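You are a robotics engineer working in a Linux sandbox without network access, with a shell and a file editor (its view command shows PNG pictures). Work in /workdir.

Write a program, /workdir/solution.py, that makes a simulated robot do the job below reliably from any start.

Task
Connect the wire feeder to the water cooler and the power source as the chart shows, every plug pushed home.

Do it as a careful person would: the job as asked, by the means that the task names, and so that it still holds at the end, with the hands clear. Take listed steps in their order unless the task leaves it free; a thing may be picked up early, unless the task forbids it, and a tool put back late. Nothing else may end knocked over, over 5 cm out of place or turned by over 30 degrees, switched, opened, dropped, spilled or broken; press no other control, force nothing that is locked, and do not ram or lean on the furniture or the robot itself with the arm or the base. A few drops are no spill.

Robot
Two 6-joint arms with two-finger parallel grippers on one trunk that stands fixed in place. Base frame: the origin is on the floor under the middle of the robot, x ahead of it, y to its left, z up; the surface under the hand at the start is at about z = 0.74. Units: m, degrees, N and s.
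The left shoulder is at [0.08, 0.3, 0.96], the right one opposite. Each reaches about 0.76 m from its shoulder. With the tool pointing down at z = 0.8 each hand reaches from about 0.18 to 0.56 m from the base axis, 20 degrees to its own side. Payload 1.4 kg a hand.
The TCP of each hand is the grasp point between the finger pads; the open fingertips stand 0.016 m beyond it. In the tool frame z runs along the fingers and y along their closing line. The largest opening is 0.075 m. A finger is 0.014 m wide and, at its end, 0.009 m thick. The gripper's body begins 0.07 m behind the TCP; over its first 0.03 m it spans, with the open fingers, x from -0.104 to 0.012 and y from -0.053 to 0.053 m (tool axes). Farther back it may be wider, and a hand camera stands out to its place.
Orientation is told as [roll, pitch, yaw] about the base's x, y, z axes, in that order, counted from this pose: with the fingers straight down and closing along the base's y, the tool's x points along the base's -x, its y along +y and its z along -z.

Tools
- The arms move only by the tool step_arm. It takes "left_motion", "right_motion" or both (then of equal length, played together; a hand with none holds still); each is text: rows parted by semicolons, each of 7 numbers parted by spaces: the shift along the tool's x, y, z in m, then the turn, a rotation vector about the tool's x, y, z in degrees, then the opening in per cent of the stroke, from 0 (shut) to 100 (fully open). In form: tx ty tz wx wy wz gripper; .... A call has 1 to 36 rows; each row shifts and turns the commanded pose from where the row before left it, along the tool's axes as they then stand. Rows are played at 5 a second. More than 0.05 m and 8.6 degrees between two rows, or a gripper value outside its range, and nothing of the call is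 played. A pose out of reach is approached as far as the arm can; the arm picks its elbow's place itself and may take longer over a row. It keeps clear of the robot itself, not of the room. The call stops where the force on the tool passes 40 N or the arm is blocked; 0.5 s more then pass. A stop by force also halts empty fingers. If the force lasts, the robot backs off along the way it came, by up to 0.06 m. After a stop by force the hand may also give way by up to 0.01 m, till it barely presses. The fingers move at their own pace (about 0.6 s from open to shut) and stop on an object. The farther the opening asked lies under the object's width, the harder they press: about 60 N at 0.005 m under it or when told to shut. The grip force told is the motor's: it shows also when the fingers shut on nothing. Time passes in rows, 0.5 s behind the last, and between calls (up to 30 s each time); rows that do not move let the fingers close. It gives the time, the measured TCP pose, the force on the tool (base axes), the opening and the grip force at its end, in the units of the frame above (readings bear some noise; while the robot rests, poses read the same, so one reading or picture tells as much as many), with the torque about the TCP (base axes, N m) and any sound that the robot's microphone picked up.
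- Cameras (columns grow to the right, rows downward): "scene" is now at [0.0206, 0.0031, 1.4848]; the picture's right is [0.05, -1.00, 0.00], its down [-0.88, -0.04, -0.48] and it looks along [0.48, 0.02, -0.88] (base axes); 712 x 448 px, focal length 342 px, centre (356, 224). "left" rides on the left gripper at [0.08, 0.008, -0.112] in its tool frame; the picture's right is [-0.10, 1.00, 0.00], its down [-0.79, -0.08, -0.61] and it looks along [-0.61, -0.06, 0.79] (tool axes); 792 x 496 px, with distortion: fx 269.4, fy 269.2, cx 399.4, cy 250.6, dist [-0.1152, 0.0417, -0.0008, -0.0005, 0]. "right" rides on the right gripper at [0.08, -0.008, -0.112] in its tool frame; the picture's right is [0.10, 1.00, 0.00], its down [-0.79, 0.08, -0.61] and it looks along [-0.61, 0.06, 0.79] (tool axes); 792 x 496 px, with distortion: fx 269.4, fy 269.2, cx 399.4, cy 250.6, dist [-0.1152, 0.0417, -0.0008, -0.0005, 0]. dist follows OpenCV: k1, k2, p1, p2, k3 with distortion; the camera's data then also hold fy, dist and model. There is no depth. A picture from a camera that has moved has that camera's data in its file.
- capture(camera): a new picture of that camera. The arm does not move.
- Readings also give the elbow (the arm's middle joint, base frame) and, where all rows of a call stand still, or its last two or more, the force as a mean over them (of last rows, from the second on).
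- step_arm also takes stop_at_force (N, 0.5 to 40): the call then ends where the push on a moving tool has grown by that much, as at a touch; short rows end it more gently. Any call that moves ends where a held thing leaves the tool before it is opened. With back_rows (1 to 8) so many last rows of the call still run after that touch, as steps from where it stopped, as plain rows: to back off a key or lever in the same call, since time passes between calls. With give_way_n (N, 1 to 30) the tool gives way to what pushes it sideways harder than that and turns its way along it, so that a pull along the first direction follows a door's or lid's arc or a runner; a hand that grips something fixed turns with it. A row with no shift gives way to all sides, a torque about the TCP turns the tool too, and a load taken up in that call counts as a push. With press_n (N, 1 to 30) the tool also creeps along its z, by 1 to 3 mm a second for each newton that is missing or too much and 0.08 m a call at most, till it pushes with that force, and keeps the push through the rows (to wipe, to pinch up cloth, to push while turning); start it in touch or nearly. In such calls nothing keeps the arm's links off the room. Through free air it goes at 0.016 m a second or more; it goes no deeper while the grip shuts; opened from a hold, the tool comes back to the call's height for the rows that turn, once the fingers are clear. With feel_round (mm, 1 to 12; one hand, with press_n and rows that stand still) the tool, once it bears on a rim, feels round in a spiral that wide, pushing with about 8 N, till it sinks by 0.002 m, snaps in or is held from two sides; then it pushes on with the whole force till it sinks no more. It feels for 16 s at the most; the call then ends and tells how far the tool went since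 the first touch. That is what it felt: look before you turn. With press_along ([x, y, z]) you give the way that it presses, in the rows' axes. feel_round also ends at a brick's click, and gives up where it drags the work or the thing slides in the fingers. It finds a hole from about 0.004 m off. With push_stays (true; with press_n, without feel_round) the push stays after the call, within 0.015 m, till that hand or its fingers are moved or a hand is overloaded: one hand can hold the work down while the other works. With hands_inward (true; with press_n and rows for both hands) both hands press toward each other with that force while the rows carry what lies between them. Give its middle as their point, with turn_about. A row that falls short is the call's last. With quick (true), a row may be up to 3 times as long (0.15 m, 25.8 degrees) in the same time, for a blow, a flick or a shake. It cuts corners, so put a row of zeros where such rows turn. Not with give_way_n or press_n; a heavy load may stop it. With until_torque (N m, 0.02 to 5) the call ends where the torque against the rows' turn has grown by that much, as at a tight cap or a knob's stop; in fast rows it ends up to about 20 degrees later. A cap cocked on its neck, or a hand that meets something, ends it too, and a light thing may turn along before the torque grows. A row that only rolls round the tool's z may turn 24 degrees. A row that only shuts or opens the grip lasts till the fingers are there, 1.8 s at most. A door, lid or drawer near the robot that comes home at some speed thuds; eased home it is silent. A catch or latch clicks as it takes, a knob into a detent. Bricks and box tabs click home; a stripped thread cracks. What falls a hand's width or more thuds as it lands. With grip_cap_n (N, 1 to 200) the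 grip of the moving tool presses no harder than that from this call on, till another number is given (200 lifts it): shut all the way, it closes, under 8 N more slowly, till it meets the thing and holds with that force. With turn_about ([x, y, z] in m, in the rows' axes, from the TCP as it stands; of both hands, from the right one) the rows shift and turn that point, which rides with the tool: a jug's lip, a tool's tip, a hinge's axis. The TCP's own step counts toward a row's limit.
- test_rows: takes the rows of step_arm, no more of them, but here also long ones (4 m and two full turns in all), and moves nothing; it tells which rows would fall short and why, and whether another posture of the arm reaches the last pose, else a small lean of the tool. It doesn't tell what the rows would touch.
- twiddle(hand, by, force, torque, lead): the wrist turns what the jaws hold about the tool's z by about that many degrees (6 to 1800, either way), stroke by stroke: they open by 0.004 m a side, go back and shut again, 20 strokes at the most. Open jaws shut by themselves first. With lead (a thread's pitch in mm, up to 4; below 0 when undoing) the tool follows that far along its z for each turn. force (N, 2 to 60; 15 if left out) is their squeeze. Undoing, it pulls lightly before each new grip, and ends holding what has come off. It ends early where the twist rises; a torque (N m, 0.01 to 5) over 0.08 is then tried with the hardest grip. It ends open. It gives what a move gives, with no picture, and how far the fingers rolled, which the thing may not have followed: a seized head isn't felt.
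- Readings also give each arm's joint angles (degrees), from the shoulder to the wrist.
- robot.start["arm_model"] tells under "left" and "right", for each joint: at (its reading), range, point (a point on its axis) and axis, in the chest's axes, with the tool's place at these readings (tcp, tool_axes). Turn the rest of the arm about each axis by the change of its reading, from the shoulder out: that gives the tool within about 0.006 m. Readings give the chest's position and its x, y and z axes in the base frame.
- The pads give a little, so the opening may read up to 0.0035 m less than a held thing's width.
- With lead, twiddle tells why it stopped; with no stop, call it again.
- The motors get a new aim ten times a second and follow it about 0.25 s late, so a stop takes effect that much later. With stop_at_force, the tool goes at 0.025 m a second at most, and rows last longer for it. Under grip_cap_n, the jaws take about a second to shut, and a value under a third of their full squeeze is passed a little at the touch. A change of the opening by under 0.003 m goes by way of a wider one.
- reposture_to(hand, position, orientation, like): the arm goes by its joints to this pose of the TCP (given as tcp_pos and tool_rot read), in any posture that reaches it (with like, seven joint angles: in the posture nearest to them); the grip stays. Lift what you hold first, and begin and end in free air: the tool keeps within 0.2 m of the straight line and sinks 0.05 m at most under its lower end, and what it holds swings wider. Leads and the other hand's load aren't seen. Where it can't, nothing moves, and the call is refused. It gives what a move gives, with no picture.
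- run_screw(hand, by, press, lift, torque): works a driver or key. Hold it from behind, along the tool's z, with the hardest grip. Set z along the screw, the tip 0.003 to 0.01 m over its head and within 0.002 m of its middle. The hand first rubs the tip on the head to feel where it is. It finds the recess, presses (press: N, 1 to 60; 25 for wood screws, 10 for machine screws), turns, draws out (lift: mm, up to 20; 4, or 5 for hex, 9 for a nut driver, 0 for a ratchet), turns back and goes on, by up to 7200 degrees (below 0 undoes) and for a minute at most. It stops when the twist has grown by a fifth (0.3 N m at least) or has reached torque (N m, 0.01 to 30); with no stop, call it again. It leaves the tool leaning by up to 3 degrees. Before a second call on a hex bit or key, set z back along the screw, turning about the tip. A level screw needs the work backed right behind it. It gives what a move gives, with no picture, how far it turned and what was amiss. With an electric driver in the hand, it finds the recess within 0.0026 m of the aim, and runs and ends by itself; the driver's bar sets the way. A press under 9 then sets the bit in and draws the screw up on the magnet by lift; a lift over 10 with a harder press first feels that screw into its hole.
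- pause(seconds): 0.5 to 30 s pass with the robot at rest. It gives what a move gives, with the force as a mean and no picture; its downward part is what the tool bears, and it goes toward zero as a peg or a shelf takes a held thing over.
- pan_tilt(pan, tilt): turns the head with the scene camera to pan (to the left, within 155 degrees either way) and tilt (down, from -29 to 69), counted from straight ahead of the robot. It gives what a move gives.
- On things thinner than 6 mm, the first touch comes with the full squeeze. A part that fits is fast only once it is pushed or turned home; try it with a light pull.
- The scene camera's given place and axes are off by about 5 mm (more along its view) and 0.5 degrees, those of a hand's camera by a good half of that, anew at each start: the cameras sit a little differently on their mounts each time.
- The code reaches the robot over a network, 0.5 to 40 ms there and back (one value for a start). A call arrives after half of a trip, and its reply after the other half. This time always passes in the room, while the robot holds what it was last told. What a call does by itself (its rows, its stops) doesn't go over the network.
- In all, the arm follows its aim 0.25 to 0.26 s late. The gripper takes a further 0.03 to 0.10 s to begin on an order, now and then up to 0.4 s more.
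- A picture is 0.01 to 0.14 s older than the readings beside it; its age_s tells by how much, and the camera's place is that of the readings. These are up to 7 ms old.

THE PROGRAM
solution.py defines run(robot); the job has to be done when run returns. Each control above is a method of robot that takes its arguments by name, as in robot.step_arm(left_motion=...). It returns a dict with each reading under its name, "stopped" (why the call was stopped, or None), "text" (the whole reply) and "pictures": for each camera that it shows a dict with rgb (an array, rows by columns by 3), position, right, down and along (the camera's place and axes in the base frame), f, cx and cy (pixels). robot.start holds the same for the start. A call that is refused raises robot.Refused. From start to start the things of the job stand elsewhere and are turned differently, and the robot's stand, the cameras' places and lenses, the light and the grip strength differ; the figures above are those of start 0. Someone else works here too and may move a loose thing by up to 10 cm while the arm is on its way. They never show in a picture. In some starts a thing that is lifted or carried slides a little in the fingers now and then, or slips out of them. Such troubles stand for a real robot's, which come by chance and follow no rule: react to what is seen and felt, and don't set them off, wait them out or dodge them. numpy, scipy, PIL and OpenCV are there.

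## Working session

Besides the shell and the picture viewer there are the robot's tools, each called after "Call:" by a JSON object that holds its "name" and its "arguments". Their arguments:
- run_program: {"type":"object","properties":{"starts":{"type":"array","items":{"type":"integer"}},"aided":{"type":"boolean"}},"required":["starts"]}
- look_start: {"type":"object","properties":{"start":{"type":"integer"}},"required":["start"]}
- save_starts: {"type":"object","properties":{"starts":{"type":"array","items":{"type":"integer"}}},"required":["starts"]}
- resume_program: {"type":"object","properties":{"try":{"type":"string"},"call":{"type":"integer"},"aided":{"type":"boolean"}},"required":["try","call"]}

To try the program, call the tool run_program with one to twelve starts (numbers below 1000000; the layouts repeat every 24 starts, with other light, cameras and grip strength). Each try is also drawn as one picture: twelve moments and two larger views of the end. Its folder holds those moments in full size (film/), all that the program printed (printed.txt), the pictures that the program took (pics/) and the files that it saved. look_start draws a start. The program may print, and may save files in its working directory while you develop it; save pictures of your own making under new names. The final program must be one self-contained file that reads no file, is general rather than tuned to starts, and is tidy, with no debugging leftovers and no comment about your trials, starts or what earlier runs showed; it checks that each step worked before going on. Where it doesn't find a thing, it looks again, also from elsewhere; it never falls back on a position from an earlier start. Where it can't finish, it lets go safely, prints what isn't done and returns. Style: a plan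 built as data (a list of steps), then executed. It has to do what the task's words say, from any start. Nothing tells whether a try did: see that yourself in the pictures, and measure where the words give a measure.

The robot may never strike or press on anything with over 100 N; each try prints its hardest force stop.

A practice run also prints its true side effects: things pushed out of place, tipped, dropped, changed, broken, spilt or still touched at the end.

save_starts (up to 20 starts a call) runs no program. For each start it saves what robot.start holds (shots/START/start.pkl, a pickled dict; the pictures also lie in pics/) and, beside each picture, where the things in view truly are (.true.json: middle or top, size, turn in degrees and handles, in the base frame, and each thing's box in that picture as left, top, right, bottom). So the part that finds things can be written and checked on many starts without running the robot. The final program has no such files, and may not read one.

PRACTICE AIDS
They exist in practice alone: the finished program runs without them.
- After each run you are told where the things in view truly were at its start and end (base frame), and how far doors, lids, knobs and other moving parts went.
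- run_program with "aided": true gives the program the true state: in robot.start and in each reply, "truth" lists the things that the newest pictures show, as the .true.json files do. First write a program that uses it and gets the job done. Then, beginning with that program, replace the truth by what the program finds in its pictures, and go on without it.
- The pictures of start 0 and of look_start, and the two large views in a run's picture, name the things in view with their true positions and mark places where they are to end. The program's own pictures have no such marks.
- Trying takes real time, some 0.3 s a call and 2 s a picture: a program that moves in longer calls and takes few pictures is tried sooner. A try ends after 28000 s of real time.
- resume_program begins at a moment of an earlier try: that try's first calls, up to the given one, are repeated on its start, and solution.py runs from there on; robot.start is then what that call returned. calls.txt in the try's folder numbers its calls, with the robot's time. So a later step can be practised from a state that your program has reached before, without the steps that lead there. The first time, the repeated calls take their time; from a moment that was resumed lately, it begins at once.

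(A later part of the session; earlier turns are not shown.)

```bash
cd /workdir; ls; wc -l src/*; cat src/p1_model.py
```

```text
dev
pics
runs
shots
solution.py
src
start0
  296 src/p1_model.py
  189 src/p2_view.py
  207 src/p3_calib.py
  228 src/p4_leads.py
  159 src/p5_motion.py
  116 src/p6_holds.py
  276 src/p7_job.py
 1471 total
"""Connect the wire feeder to the water cooler and the power source as the chart shows.

The job is a list of steps (see make_plan), one for each plug. Lengths are in metres and angles in
radians. The arms' readings are some degrees off, so every picture of the machines' front panels
also refines a calibration, and all planning is done in the calibrated frame.
"""
from dataclasses import dataclass, field, replace

import cv2
import numpy as np
from scipy.sparse.csgraph import dijkstra
from scipy.spatial.transform import Rotation

MM = 1e-3
DEG = np.pi / 180
UP = np.array([0.0, 0.0, 1.0])

# ------------------------------------------------------------------------------ the things

TABLE = 0.74
SOCKET_ROW = TABLE + 0.055
WALL = 0.32  # from the middle of the cooler to the bench's left end

# The chart: each lead joins two sockets, which are ringed in its colour.
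CHART = {
    "blue": (("feeder", "IN"), ("cooler", "OUT")),
    "red": (("feeder", "OUT"), ("cooler", "IN")),
    "green": (("feeder", "GAS"), ("power", "GAS")),
    "black": (("feeder", "PLUS"), ("power", "PLUS")),
    "grey": (("feeder", "CTRL"), ("power", "CTRL")),
}


@dataclass
class Design:
    """A machine. Places on its front panel are in mm: to the right of its middle, and above its
    lower row of sockets."""
    width: float
    depth: float
    top: float
    paint: str
    sockets: dict
    screws: tuple
    band: tuple
    prints: tuple = ()
    knobs: tuple = ()


MACHINES = {
    "cooler": Design(0.17, 0.24, 0.94, "blue", {"blue": (-40, 0), "red": (40, 0)},
                     screws=(72, -33, 99.5), band=(-78, 78, 111, 137),
                     prints=tuple((-56, 56, v - 2.3, v + 2.3) for v in (56, 65, 74.2, 83.3, 92.3))),
    "feeder": Design(0.29, 0.27, 0.94, "",
                     {"blue": (-110, 0), "red": (-55, 60), "green": (0, 0), "grey": (55, 60),
                      "black": (110, 0)},
                     screws=(131, -33, 99), band=(-136.5, 136.5, 110, 136.5)),
    "power": Design(0.20, 0.30, 0.96, "red", {"green": (-62, 0), "grey": (0, 60), "black": (62, 0)},
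                    screws=(86, -33, 118), band=(-92, 92, 127.7, 155),
                    prints=((-75.6, -31.4, 95.3, 116.4),), knobs=((56, 103),)),
}
RING_RADIUS = 19.3 * MM


@dataclass
class Lead:
    """A lead and how its plugs are held. The parts of a plug run from its tip backward, each as
    (start, end, radius at the start, radius at the end, look) in mm; the last is the cable."""
    parts: tuple
    radius: float
    pin: float
    hold_at: float
    lean: float

    @property
    def length(self):
        return self.parts[-1][0] * MM

    @property
    def cable_radius(self):
        return self.parts[-1][2] * MM

    @property
    def look(self):
        return self.parts[-1][4]


def hose(colour):
    return Lead(((0, 14, 3.5, 3.5, "brass"), (14, 23, 8.3, 8.3, "brass"), (23, 56, 9, 9, colour),
                 (56, 68, 4.5, 4.5, colour)), 9 * MM, 14 * MM, 53 * MM, 47 * DEG)


LEADS = {
    "blue": hose("blue"),
    "red": hose("red"),
    "green": hose("green"),
    "grey": Lead(((0, 14, 8.5, 8.5, "neutral"), (14, 46, 11.7, 11.7, "light"), (46, 62, 8.5, 6, "dark"),
                  (62, 74, 4.5, 4.5, "light")), 12 * MM, 14 * MM, 50 * MM, 48.5 * DEG),
    "black": Lead(((0, 20, 6, 6, "brass"), (20, 64, 12.5, 12.5, "dark"), (64, 82, 9.7, 6.5, "dark"),
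                   (82, 94, 5, 5, "dark")), 13 * MM, 20 * MM, 62 * MM, 46 * DEG),
}
CABLE_LENGTH = 0.444

# ------------------------------------------------------------------------------ geometry


def unit(v):
    return v / np.linalg.norm(v, axis=-1, keepdims=True)


def spin(axis, angle):
    """Rotation matrices about one coordinate axis."""
    angle = np.asarray(angle, float)
    i, j = (axis + 1) % 3, (axis + 2) % 3
    m = np.zeros(angle.shape + (3, 3))
    m[..., axis, axis] = 1
    m[..., i, i] = m[..., j, j] = np.cos(angle)
    m[..., j, i] = np.sin(angle)
    m[..., i, j] = -np.sin(angle)
    return m


def turn(vector):
    return Rotation.from_rotvec(vector).as_matrix()


def turn_vector(matrix):
    return Rotation.from_matrix(matrix).as_rotvec()


def apply(axes, v):
    return (axes @ np.asarray(v, float)[..., None])[..., 0]


def grid(*ranges):
    """All combinations of the given values, one to a row."""
    return np.stack(np.meshgrid(*ranges, indexing="ij"), -1).reshape(-1, len(ranges))


@dataclass
class Pose:
    """A place and three axes (the matrix's columns), or an array of them."""
    at: np.ndarray
    axes: np.ndarray

    def __post_init__(self):
        if self.at.shape != self.axes.shape[:-1]:
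            shape = np.broadcast_shapes(self.at.shape, self.axes.shape[:-1])
            self.at, self.axes = np.broadcast_to(self.at, shape), np.broadcast_to(self.axes, shape + (3,))

    def __matmul__(self, other):
        return Pose(self.at + apply(self.axes, other.at), self.axes @ other.axes)

    def __getitem__(self, index):
        return Pose(self.at[index], self.axes[index])

    def inverse(self):
        back = np.swapaxes(self.axes, -1, -2)
        return Pose(-apply(back, self.at), back)

    def points(self, local):
        return self.at[..., None, :] + np.asarray(local, float) @ np.swapaxes(self.axes, -1, -2)

    def moved(self, shift):
        return Pose(self.at + shift, self.axes)

    def nudged(self, twist):
        """Shifted and turned by six numbers in its own axes."""
        return self @ Pose(np.asarray(twist, float)[..., :3], turn(np.asarray(twist, float)[..., 3:]))

    def toward(self, other, share):
        share = np.asarray(share, float)[..., None]
        return Pose(self.at + share * (other.at - self.at),
                    self.axes @ turn(share * turn_vector(self.axes.T @ other.axes)))

    @property
    def ahead(self):
        return self.axes[..., 0]

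    @property
    def heading(self):
        return np.arctan2(self.axes[..., 1, 0], self.axes[..., 0, 0])


def level(x, y, z, heading):
    x, y, z, heading = np.broadcast_arrays(x, y, z, heading)
    return Pose(np.stack([x, y, z], -1).astype(float), spin(2, heading))


def on_panel(places):
    """Panel places (mm) in the panel's frame, whose x points into the machine."""
    places = np.asarray(places, float) * MM
    return np.stack([0 * places[..., 0], -places[..., 0], places[..., 1]], -1)


def tool_axes(heading, lean, roll=0.0):
    """Fingers down, leaning toward the heading and rolled about it; the jaws close across it."""
    return spin(2, heading) @ spin(0, roll) @ spin(1, np.pi - np.asarray(lean, float))


@dataclass
class Box:
    pose: Pose
    low: tuple
    high: tuple

    def distance(self, points):
        middle, half = np.add(self.high, self.low) / 2, np.subtract(self.high, self.low) / 2
        out = np.abs((points - self.pose.at) @ self.pose.axes - middle) - half
        return np.linalg.norm(np.maximum(out, 0), axis=-1) + np.minimum(out.max(-1), 0)

    def hit_by(self, origin, rays):
        """How far each ray goes before it enters the box (infinite if it misses)."""
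        origin = (origin - self.pose.at) @ self.pose.axes
        rays = rays @ self.pose.axes + 1e-9
        a, b = (self.low - origin) / rays, (self.high - origin) / rays
        enter, leave = np.minimum(a, b).max(-1), np.maximum(a, b).min(-1)
        return np.where((enter < leave) & (enter > 0), enter, np.inf)


# ------------------------------------------------------------------------------ the robot

SIDES = {"left": 1, "right": -1}
STROKE = 0.075
UPPER_ARM, FOREARM, FOREARM_BEND, WRIST_LINK = 0.26405, 0.25224, 13.76 * DEG, 0.0741
WRIST_TO_TCP = np.array([0.0441, 0.0, 0.1662])
JOINT_RANGE = np.array([[-140, 140], [-88, 118], [2, 175], [-88, 88], [2, 178], [-118, 118]]) * DEG
JOINT_STIFFNESS = np.array([400, 400, 400, 20, 20, 20])
BASE = level(0, 0, 0, 0)
TRUNK = (Box(BASE, (-0.09, -0.44, 0.805), (0.16, 0.44, 0.862)),
         Box(BASE, (-0.12, -0.12, 0.0), (0.10, 0.12, 0.81)),
         Box(BASE, (-0.12, -0.05, 0.86), (0.03, 0.05, 1.40)))
SHOULDERS = tuple(Box(level(0.06, 0.3 * way, 0.86, 0), (-0.05, -0.05, 0), (0.06, 0.05, 0.1)) for way in (-1, 1))

# Balls (x, y, z, radius in mm, tool frame) that fill one finger, from its pad, and the gripper.
FINGER_BALLS = MM * np.array([
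    (0, 4, 11, 7), (-2, 7, -10, 9), (-22, 6, -10, 8), (-4, 12, -36, 12), (-28, 12, -36, 12),
    (-50, 8, -34, 9), (-1, 17, -56, 9), (-45, 17, -56, 9), (-70, 8, -47, 8), (-93, 5, -56, 8),
    (-93, 18, -56, 8)])
GRIPPER_BALLS = MM * np.array(
    [(x, y, -74, 11) for x in (-6, -35, -64, -92) for y in (-43, -15, 15, 43)]
    + [(-88, 0, -92, 16), (-44, 0, -105, 30), (-44, 0, -140, 30), (-44, 0, -175, 30),
       (20, 0, -118, 8), (50, 0, -118, 8), (85, 0, -118, 16)])
WRIST_BALLS = MM * np.array(
    [(x, 22 * np.cos(a), 22 * np.sin(a), 16) for x in (-60, -88) for a in np.arange(6) * np.pi / 3]
    + [(-45, 0, -40, 22), (0, -15, -74, 36), (0, 15, -74, 36)])


def skeleton(side, q):
    """The shoulder, the forearm's frame at the elbow, the wrist's frame and the tool."""
    q1, q2, q3, q4, q5, q6 = np.moveaxis(np.asarray(q, float), -1, 0)
    plane = spin(2, -q1)
    shoulder = np.array([0.06, 0.3 * SIDES[side], 0.96]) + 0.02 * plane[..., 0]
    elbow = Pose(shoulder + UPPER_ARM * (plane @ spin(1, q2))[..., 2], plane @ spin(1, q2 + q3))
    wrist_axes = plane @ spin(1, q2 + q3 + q4)
    wrist = Pose(elbow.at + FOREARM * (plane @ spin(1, q2 + q3 - FOREARM_BEND))[..., 2]
                 + WRIST_LINK * wrist_axes[..., 2], wrist_axes)
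    axes = wrist_axes @ spin(0, np.pi / 2 - q5) @ spin(2, -q6)
    return shoulder, elbow, wrist, Pose(wrist.at + axes @ WRIST_TO_TCP, axes)


def forward(side, q):
    return skeleton(side, q)[-1]


def backward(side, tool):
    """The joint angles for a tool pose, elbow up; not-a-number where it is too far away."""
    wrist = tool.at - tool.axes @ WRIST_TO_TCP - [0.06, 0.3 * SIDES[side], 0.96]
    azimuth = np.arctan2(wrist[..., 1], wrist[..., 0])
    m = spin(2, -azimuth) @ tool.axes
    pitch = np.arctan2(m[..., 0, 2], m[..., 2, 2]) % (2 * np.pi)
    out = np.hypot(wrist[..., 0], wrist[..., 1]) - 0.02 - WRIST_LINK * np.sin(pitch)
    up = wrist[..., 2] - WRIST_LINK * np.cos(pitch)
    with np.errstate(invalid="ignore"):
        bend = np.arccos((out ** 2 + up ** 2 - UPPER_ARM ** 2 - FOREARM ** 2) / (2 * UPPER_ARM * FOREARM))
    q2 = np.arctan2(out, up) - np.arctan2(FOREARM * np.sin(bend), UPPER_ARM + FOREARM * np.cos(bend))
    q3 = bend + FOREARM_BEND
    return np.stack([-azimuth, q2, q3, pitch - q2 - q3, np.pi / 2 + np.arcsin(np.clip(m[..., 1, 2], -1, 1)),
                     -np.arctan2(m[..., 1, 0], m[..., 1, 1])], -1)


def hand_balls(opening):
    finger = FINGER_BALLS + [0, opening / 2, 0, 0]
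    return np.vstack([finger, finger * [1, -1, 1, 1], GRIPPER_BALLS])


def arm_balls(side, q, opening):
    """Centres and radii of balls that fill an arm: the hand's first, the upper arm's last."""
    shoulder, elbow, wrist, tool = skeleton(side, q)
    hand = hand_balls(opening)
    forearm = [(-0.06, 0, z) for z in (0.2, 0.15, 0.1, 0.05)] + [(-0.02, 0, 0)]
    upper = shoulder[..., None, :] + np.array([[0.8], [0.6], [0.4], [0.2]]) * (elbow.at - shoulder)[..., None, :]
    centres = [tool.points(hand[:, :3]), wrist.points(WRIST_BALLS[:, :3]), elbow.points(forearm), upper]
    radii = [hand[:, 3], WRIST_BALLS[:, 3], [0.035, 0.035, 0.038, 0.055, 0.068], [0.04] * 4]
    return np.concatenate(centres, -2), np.concatenate(radii)
```

```bash
cd /workdir; cat src/p2_view.py src/p3_calib.py
```

```text
# ------------------------------------------------------------------------------ pictures

# Corners (mm, tool frame, from the pad) of the two convex pieces of a finger, and of the gripper.
FINGER_PIECES = MM * np.array([
    [(-7, 0, 14), (6, 0, 15), (6, 3, 15), (-7, 3, 14), (-26, 0, -14), (7, 0, -14), (7, 7, -14), (-26, 7, -14)],
    [(-26, 0, -14), (7, 0, -14), (7, 7, -14), (-26, 7, -14), (-55, 0, -56), (9, 0, -56), (9, 26, -56), (-55, 26, -56)]])
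GRIPPER_PIECES = MM * np.array([grid((-60, 8), (-46, 46), (-86, -66)), grid((-75, -14), (-32, 32), (-170, -84))])
FINGER_OUTLINE = MM * np.array([(-38.5, 0, -32), (-7, 0, 13.8), (6, 0, 14.6), (6, 2.7, 14.6), (7, 6.9, -13.6),
                                (7.5, 18.2, -42)])
RANDOM = np.random.default_rng(0)


def sample(image, uv):
    uv = np.asarray(uv, np.float32)
    flat = uv.reshape(-1, 2)
    rows = np.resize(flat, (-(-len(flat) // 1024), 1024, 2))
    out = cv2.remap(image, rows, None, cv2.INTER_LINEAR, borderMode=cv2.BORDER_REPLICATE)
    return out.reshape((-1,) + image.shape[2:])[:len(flat)].reshape(uv.shape[:-1] + image.shape[2:])


def ramp(value, low, high):
    return np.clip((value - low) / (high - low), 0, 1)


def smooth(image, reach):
    small = cv2.resize(image, None, fx=0.25, fy=0.25, interpolation=cv2.INTER_AREA)
    return cv2.resize(cv2.GaussianBlur(small, (0, 0), reach / 4), image.shape[::-1])


def fill_hull(mask, uv, value=1):
    hull = cv2.convexHull(np.rint(np.clip(uv, -4000, 4000) * 16).astype(np.int32))
    cv2.fillConvexPoly(mask, hull, value, cv2.LINE_8, 4)


class View:
    """A picture with its camera's lens and pose (x right, y down, z along the view)."""

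    def __init__(self, camera, picture):
        self.camera = camera
        self.rgb = np.asarray(picture["rgb"], np.float32)
        self.size = np.array(self.rgb.shape[1::-1])
        self.focal = np.array([picture["f"], picture.get("fy", picture["f"])])
        self.centre = np.array([picture["cx"], picture["cy"]]) - 0.5
        self.lens = np.array(picture.get("dist", np.zeros(5)), float)
        axes = np.array([picture["right"], picture["down"], picture["along"]], float).T
        self.read = self.pose = Pose(np.array(picture["position"], float), Rotation.from_matrix(axes).as_matrix())
        self.shade = cv2.GaussianBlur(np.log(self.rgb.min(2) + 25), (0, 0), 0.7)
        self.robot = np.zeros(self.rgb.shape[:2], np.uint8)
        self.looks = {}

    def pixels(self, local):
        """Where points given in the camera's frame fall, and whether that is inside the picture."""
        flat = local[..., :2] / np.maximum(local[..., 2:], 0.005)
        r2 = np.minimum((flat ** 2).sum(-1, keepdims=True), 5)
        k1, k2, p1, p2 = self.lens[:4]
        skew = np.array([p2, p1])
        bent = flat * (1 + k1 * r2 + k2 * r2 ** 2 + 2 * (flat @ skew)[..., None]) + skew * r2
        uv = bent * self.focal + self.centre
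        return uv, (local[..., 2] > 0.02) & (uv > 2).all(-1) & (uv < self.size - 3).all(-1)

    def project(self, points):
        return self.pixels((points - self.pose.at) @ self.pose.axes)

    def rays_at(self, uv):
        matrix = np.array([[self.focal[0], 0, self.centre[0]], [0, self.focal[1], self.centre[1]], [0, 0, 1]])
        flat = cv2.undistortPoints(np.asarray(uv, float).reshape(-1, 1, 2), matrix, self.lens).reshape(uv.shape)
        return np.concatenate([flat, np.ones_like(flat[..., :1])], -1) @ self.pose.axes.T

    def rays(self, step):
        """The direction of every step-th pixel's ray."""
        return self.rays_at(np.dstack(np.meshgrid(*((np.arange(n // step) + 0.5) * step - 0.5 for n in self.size))))

    def enlarged(self, small):
        return cv2.resize(small.astype(np.uint8), tuple(int(n) for n in self.size), interpolation=cv2.INTER_NEAREST)

    def mark_hand(self, mount, opening):
        """Marks the pixels that the camera's own gripper covers."""
        finger = FINGER_PIECES + [0, opening / 2, 0]
        for piece in [*finger, *(finger * [1, -1, 1]), *GRIPPER_PIECES]:
            fill_hull(self.robot, self.pixels((piece - mount.at) @ mount.axes)[0])

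    def mark_balls(self, centres, radii):
        local = (centres - self.pose.at) @ self.pose.axes
        for uv, depth, radius in zip(self.pixels(local)[0], local[:, 2], radii):
            if depth > 0.05 and np.abs(uv).max() < 2000:
                cv2.circle(self.robot, (int(uv[0]), int(uv[1])), int(self.focal[0] * radius / depth), 1, -1)

    def mark_trunk(self):
        rays = self.rays(2)
        self.robot |= self.enlarged(np.any([box.hit_by(self.pose.at, rays) < np.inf for box in TRUNK[:2]], 0))

    def classify(self):
        """For each look a map from 0 to 1, judged against the colour of the wooden bench."""
        logs = np.log(cv2.GaussianBlur(self.rgb, (0, 0), 0.6) + 10)
        tint = np.dstack([logs[..., 0] - logs[..., 1], logs[..., 2] - logs[..., 1], logs[..., 1]])
        rays = self.rays(4)
        ground = self.pose.at + rays * ((TABLE - self.pose.at[2]) / np.minimum(rays[..., 2:], -1e-3))
        near = (np.hypot(ground[..., 0] - 0.3, ground[..., 1]) < 0.55) & (self.robot[2::4, 2::4] == 0)
        bench = tint[2::4, 2::4][near if near.sum() > 200 else self.robot[2::4, 2::4] == 0]
        wood = np.array([0.17, -0.28, 5.0])
        for width in (0.15, 0.1, 0.06):
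            close = np.hypot(*(bench - wood)[:, :2].T) < width
            if close.sum() > 20:
                wood = np.median(bench[close], 0)
        red, blue, bright = np.moveaxis(tint - wood.astype(np.float32), -1, 0)
        woody = ramp(np.hypot(red, blue), 0.17, 0.08)
        reach = self.focal[0] * (0.025 if self.camera == "scene" else 0.06)
        bright = bright - smooth(bright * woody ** 4, reach) / (smooth(woody ** 4, reach) + 0.01)
        speck = cv2.getStructuringElement(cv2.MORPH_ELLIPSE, (5, 5))
        bluish = ramp(blue - 0.5 * red, 0.38, 0.72) * ramp(red, -0.1, -0.25)
        colourless = ramp(np.hypot(red + 0.1, blue - 0.15), 0.3, 0.2) * ramp(cv2.dilate(bluish, speck), 0.7, 0.3)
        neutral = colourless * ramp(blue - red - 0.25 * np.minimum(bright + 0.2, 0), 0.07, 0.22)
        dark = cv2.morphologyEx(ramp(bright, -0.05, -0.3) * neutral, cv2.MORPH_CLOSE, speck)
        self.looks = {
            "red": ramp(red, 0.2, 0.6) * ramp(blue, -0.45, -0.2),
            "green": ramp(red + 0.5 * blue, -0.2, -0.55) * ramp(red, -0.2, -0.45) * ramp(blue, 0.2, 0.0),
            "blue": bluish,
            "brass": ramp(blue, -0.08, -0.3) * ramp(np.abs(red), 0.45, 0.25),
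            "light": neutral * (1 - dark),
            "dark": neutral * dark,
            "neutral": neutral,
            "wood": woody * ramp(bright, -0.9, -0.55),
        }
        contrast = self.shade - smooth(self.shade, reach)
        self.looks.update(paper=ramp(contrast, -0.05, 0.2), ink=ramp(contrast, -0.05, -0.4))

    def evidence(self, hidden, doubt):
        """For each look, a map that is positive where a pixel has it and 0 where it is hidden."""
        return {look: np.where(hidden, np.float32(0), share - doubt) for look, share in self.looks.items()}


def climb(score, starts, spread, rounds=7, keep=12, brood=25):
    """Searches for the highest score, from many starts and then ever closer round the best."""
    crowd = np.atleast_2d(starts)
    for shrink in 0.65 ** np.arange(rounds):
        best = crowd[np.argsort(-score(crowd))[:keep]]
        young = np.repeat(best, brood * keep // len(best), 0)
        crowd = np.vstack([best, young + shrink * RANDOM.normal(size=young.shape) * spread])
    marks = score(crowd)
    return crowd[np.argmax(marks)], marks.max()


def outline(corners, step):
    """Points along a line through the corners, each with a second one a little farther on."""
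    points = []
    for a, b in zip(corners[:-1], corners[1:]):
        count = max(1, round(np.linalg.norm(b - a) / step))
        at = a + (np.arange(count)[:, None] + 0.5) / count * (b - a)
        points.append(np.stack([at, at + 0.01 * step * unit(b - a)], 1))
    return np.vstack(points)


def edge_normals(view, edges):
    """The edges' pixels, the normals from their dark side to their bright side, and which are in view."""
    uv, inside = view.pixels(edges)
    along = unit(uv[:, 1] - uv[:, 0] + 1e-12)
    return uv[:, 0], np.stack([-along[:, 1], along[:, 0]], -1), inside[:, 0]


def fit_edges(view, edges_at, information, x, spans, hidden=None):
    """Finds the x that lays the model edges_at(x) on the picture's edges; x's prior is about zero.

    Returns x, the information on it, and the numbers of edge points that match and that are in view.
    """
    for span in spans:
        uv, normal, usable = edge_normals(view, edges_at(x))
        if hidden is not None:
            usable &= sample(hidden, uv) == 0
        offsets = np.arange(-span - 1, span + 1.01, 0.5)
        profile = sample(view.shade, uv[:, None] + normal[:, None] * offsets[:, None])
        rise, offsets = profile[:, 2:] - profile[:, :-2], offsets[2:-2]
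        peak = np.argmax(rise[:, 1:-1] * np.exp(-0.5 * (offsets / span) ** 2), 1)
        before, top, after = (rise[np.arange(len(uv)), peak + k] for k in range(3))
        found = usable & (top > 0.04) & (top >= before) & (top >= after)
        shift = offsets[peak] + 0.25 * (before - after) / np.minimum(before - 2 * top + after, -1e-6)

        def misfit(at):
            return (((view.pixels(edges_at(at)[:, 0])[0] - uv) * normal).sum(1) - shift)[found]

        error = misfit(x)
        slope = np.stack([(misfit(x + 1e-5 * e) - error) / 1e-5 for e in np.eye(len(x))], 1)
        for _ in range(4):
            weight = 0.5 / (1 + (error / (0.4 * span)) ** 2) ** 2
            total = information + slope.T @ (slope * weight[:, None])
            step = np.linalg.solve(total, -slope.T @ (weight * error) - information @ x)
            x, error = x + step, error + slope @ step
    return x, total, int((np.abs(error) < 0.9).sum()), int(usable.sum())


# ------------------------------------------------------------------------------ machines and calibration


def panel_edges(design):
    """The dark-to-bright edges on a front panel, as pairs of points in the panel's frame."""
    def circle(u, v, radius, count):
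        angle = 2 * np.pi * (np.arange(count)[:, None] + [0, 0.01]) / count
        return on_panel(np.stack([u + radius * np.cos(angle), v + radius * np.sin(angle)], -1))

    def line(*corners):
        return outline(on_panel(corners), 8 * MM)

    across, low, high = design.screws
    edges = [circle(u, v, RING_RADIUS / MM, 24) for u, v in design.sockets.values()]
    edges += [circle(u, v, 3.3, 8) for u in (-across, across) for v in (low, high)]
    edges += [line((a, c), (b, c), (b, d), (a, d), (a, c)) for a, b, c, d in design.prints]
    a, b, c, _ = design.band
    edges.append(line((a, c), (b, c)))
    if design.paint:
        edges.append(line((a, c), (b, c), (b, -39), (a, -39), (a, c))[round((b - a) / 8):])
    return np.vstack(edges)


def panel_probes(design, from_above):
    """Points on a machine, in its panel's frame, by the look that they have."""
    probes = {look: [] for look in ("blue", "red", "green", "ink", "paper")}
    for colour, place in design.sockets.items():
        if colour != "grey":
            probes[colour if colour != "black" else "ink"] += list(on_panel(place + grid((-9, 9), (-9, 9))))
    a, b, c, d = design.band
    probes["ink"] += list(on_panel(grid(np.linspace(a + 6, b - 6, 6), [c + 3, d - 3])))
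    probes["paper"] += list(on_panel(grid(np.linspace(a + 15, b - 15, 5), [-29])))
    probes["paper"] += list(on_panel(grid([a + 8, b - 8], [30, 70])))
    if from_above and design.paint:
        half = design.width / 2 - 0.02
        probes[design.paint] += list(grid((0.02, 0.08, 0.14), (-half, half), [design.top - SOCKET_ROW]))
    return {look: np.array(points) for look, points in probes.items() if points}


EDGES = {name: panel_edges(design) for name, design in MACHINES.items()}


def machine_match(view, name, evidence, panels):
    """How much the picture looks like a machine with its panel at these poses in the camera's frame."""
    total = 0
    for look, points in panel_probes(MACHINES[name], view.camera == "scene").items():
        uv, inside = view.pixels(panels.points(points))
        total = total + (sample(evidence[look], uv) * inside).sum(-1)
    return total


class Calibration:
    """A Kalman filter for the machines' places and for the errors of the cameras and the joints."""

    SLOTS = {"cooler": slice(0, 3), "feeder": slice(3, 6), "power": slice(6, 9), "scene": slice(9, 15),
             "left": slice(15, 24), "right": slice(24, 33)}
    MACHINE_SPREAD = [0.02, 0.02, 5 * DEG]
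    SCENE_SPREAD = [0.004, 0.004, 0.008, 0.6 * DEG, 0.6 * DEG, 0.6 * DEG]
    ARM_SPREAD = [1.2 * DEG, 1.2 * DEG, 1.5 * DEG, 5 * DEG, 2.5 * DEG, 2.5 * DEG, 0.003, 0.003, 0.003]
    PICTURE_SPREAD = [0.0012] * 3 + [0.35 * DEG] * 3
    MOUNT_SPREAD = np.array([0.003, 0.003, 0.005, 0.2 * DEG, 0.2 * DEG, 0.2 * DEG])

    def __init__(self, mounts):
        self.told_mount, self.mount = dict(mounts), dict(mounts)
        self.state = np.zeros(33)
        self.covariance = np.diag(np.square(self.MACHINE_SPREAD * 3 + self.SCENE_SPREAD + self.ARM_SPREAD * 2))

    def panel(self, name, state=None):
        x, y, heading = (self.state if state is None else state)[self.SLOTS[name]]
        return level(x, y, SOCKET_ROW, heading)

    def socket(self, name, colour):
        """The socket's mouth; x points into it."""
        return self.panel(name) @ Pose(on_panel(MACHINES[name].sockets[colour]), np.eye(3))

    def true_tool(self, side, read, state=None):
        error = (self.state if state is None else state)[self.SLOTS[side]]
        return forward(side, backward(side, read) + error[:6]).moved(error[6:])

    def joints(self, side, tool):
        return backward(side, tool.moved(-self.state[self.SLOTS[side]][6:]))

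    def true_joints(self, side, read):
        return backward(side, read) + self.state[self.SLOTS[side]][:6]

    def read_joints(self, side, q):
        return q - self.state[self.SLOTS[side]][:6]

    def read_tool(self, side, tool):
        return forward(side, self.read_joints(side, self.joints(side, tool)))

    def tool(self, side, q):
        return forward(side, q).moved(self.state[self.SLOTS[side]][6:])

    def balls(self, side, q, opening):
        centres, radii = arm_balls(side, q, opening)
        return centres + self.state[self.SLOTS[side]][6:], radii

    def camera(self, view, state=None):
        side = view.camera
        if side == "scene":
            return view.read.nudged((self.state if state is None else state)[self.SLOTS[side]])
        return self.true_tool(side, view.read @ self.told_mount[side].inverse(), state) @ self.mount[side]

    def fit_mount(self, view, opening):
        """Finds where a hand's camera really sits from the outline of its open fingers."""
        finger = outline(FINGER_OUTLINE + [0, opening / 2, 0], 3.5 * MM)
        edges = np.vstack([finger[:, ::-1], finger * [1, -1, 1]])
        told = self.told_mount[view.camera]

        def edges_at(x):
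            mount = told.nudged(x)
            return (edges - mount.at) @ mount.axes

        fits = [fit_edges(view, edges_at, np.diag(self.MOUNT_SPREAD ** -2), np.r_[x, y, 0, 0, 0, 0], (8, 6, 4, 3, 2))
                for x, y in grid((-0.002, 0.002), (-0.002, 0.002))]
        x, _, matched, _ = max(fits, key=lambda fit: fit[2])
        if matched > 0.6 * len(edges):
            self.mount[view.camera] = told.nudged(x)
        return matched > 0.6 * len(edges)

    def find_machines(self, view):
        """Looks for the feeder all over the head camera's picture, then for a machine at each side of it."""
        evidence = view.evidence(view.robot, 0.2)
        into_camera = view.pose.inverse()

        def find(name, starts):
            def score(x):
                return machine_match(view, name, evidence, into_camera @ level(x[:, 0], x[:, 1], SOCKET_ROW, x[:, 2]))
            self.state[self.SLOTS[name]], match = climb(score, starts, [0.008, 0.008, 3 * DEG])
            return match

        matches = [find("feeder", grid(np.arange(0.2, 0.75, 0.012), np.arange(-0.55, 0.55, 0.015),
                                       np.arange(-60, 61, 8) * DEG))]
        feeder = self.panel("feeder")
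        for name, way in (("cooler", 1), ("power", -1)):
            apart = (MACHINES["feeder"].width + MACHINES[name].width) / 2
            near = grid(np.arange(-0.1, 0.1, 0.008), way * (apart + np.arange(0, 0.16, 0.008)),
                        np.arange(-20, 21, 4) * DEG)
            places = feeder.points(near * [1, 1, 0])
            matches.append(find(name, np.column_stack([places[:, :2], near[:, 2] + feeder.heading])))
        return min(matches) > 6

    def update(self, view, hidden, wide=False):
        """Fits the panels in a picture. On success the picture's pose and the calibration are corrected."""
        spread = np.array(self.PICTURE_SPREAD) * (0.3 if view.camera == "scene" else 1)
        prior = np.diag(np.r_[np.zeros(33), spread ** 2])
        prior[:33, :33] = self.covariance
        view.pose = self.camera(view)
        shown = {}
        for name, edges in EDGES.items():
            panel = self.panel(name)
            facing = unit(panel.points(edges[:, 0]) - view.pose.at) @ panel.ahead > 0.2
            shown[name] = edges[facing & (view.project(panel.points(edges[:, 0]))[1] | wide)]
        if sum(len(edges) for edges in shown.values()) < 40:
            return False

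        def camera_at(x):
            return self.camera(view, self.state + x[:33]).nudged(x[33:])

        def edges_at(x):
            back = camera_at(x).inverse()
            return np.vstack([(back @ self.panel(name, self.state + x[:33])).points(edges)
                              for name, edges in shown.items()])

        start = self.rough_fit(view, camera_at, prior) if wide else np.zeros(39)
        spans = (4, 3, 3, 2, 2) if view.camera == "scene" else (10, 8, 6, 4, 3, 2, 2)
        x, information, matched, visible = fit_edges(view, edges_at, np.linalg.inv(prior), start, spans, hidden)
        if matched < max(30, 0.4 * visible) or x @ np.linalg.solve(prior, x) > 60:
            return False
        view.pose = camera_at(x)
        self.state = self.state + x[:33]
        self.covariance = np.linalg.inv(information)[:33, :33] + np.diag([0.0003 ** 2] * 33)
        return True

    def rough_fit(self, view, camera_at, prior):
        """A first guess for update from the panels' colours, while the joints' errors are still unknown."""
        back = view.pose.inverse()
        changes = [back @ camera_at(1e-5 * e) for e in np.eye(39)]
        slope = np.array([np.r_[change.at, turn_vector(change.axes)] for change in changes]).T / 1e-5
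        root = np.linalg.cholesky(slope @ prior @ slope.T)
        evidence = view.evidence(view.robot, 0.2)

        def score(x):
            cameras = view.pose.nudged(x @ root.T).inverse()
            return (sum(machine_match(view, name, evidence, cameras @ self.panel(name)) for name in MACHINES)
                    - 0.3 * (x ** 2).sum(1))

        best, _ = climb(score, 1.3 * RANDOM.normal(size=(3000, 6)), 0.35, rounds=9, brood=40)
        return prior @ slope.T @ np.linalg.solve(root.T, best)

    def boxes(self, seated):
        """The machines with their handles and knobs, and the plugs that sit in them."""
        boxes = []
        for colour, name in seated:
            lead = LEADS[colour]
            boxes.append(Box(self.socket(name, colour), (lead.pin - lead.length, -lead.radius, -lead.radius),
                             (0, lead.radius, lead.radius)))
        for name, design in MACHINES.items():
            panel, half, top = self.panel(name), design.width / 2, design.top - SOCKET_ROW
            boxes.append(Box(panel, (0, -half, -0.1), (design.depth, half, top)))
            boxes.append(Box(panel, (0.04, -0.015, top), (design.depth - 0.04, 0.015, top + 0.045)))
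            for knob in on_panel(design.knobs) if design.knobs else ():
                boxes.append(Box(panel, knob - [0.022, 0.017, 0.017], knob + [0, 0.017, 0.017]))
        return boxes
```

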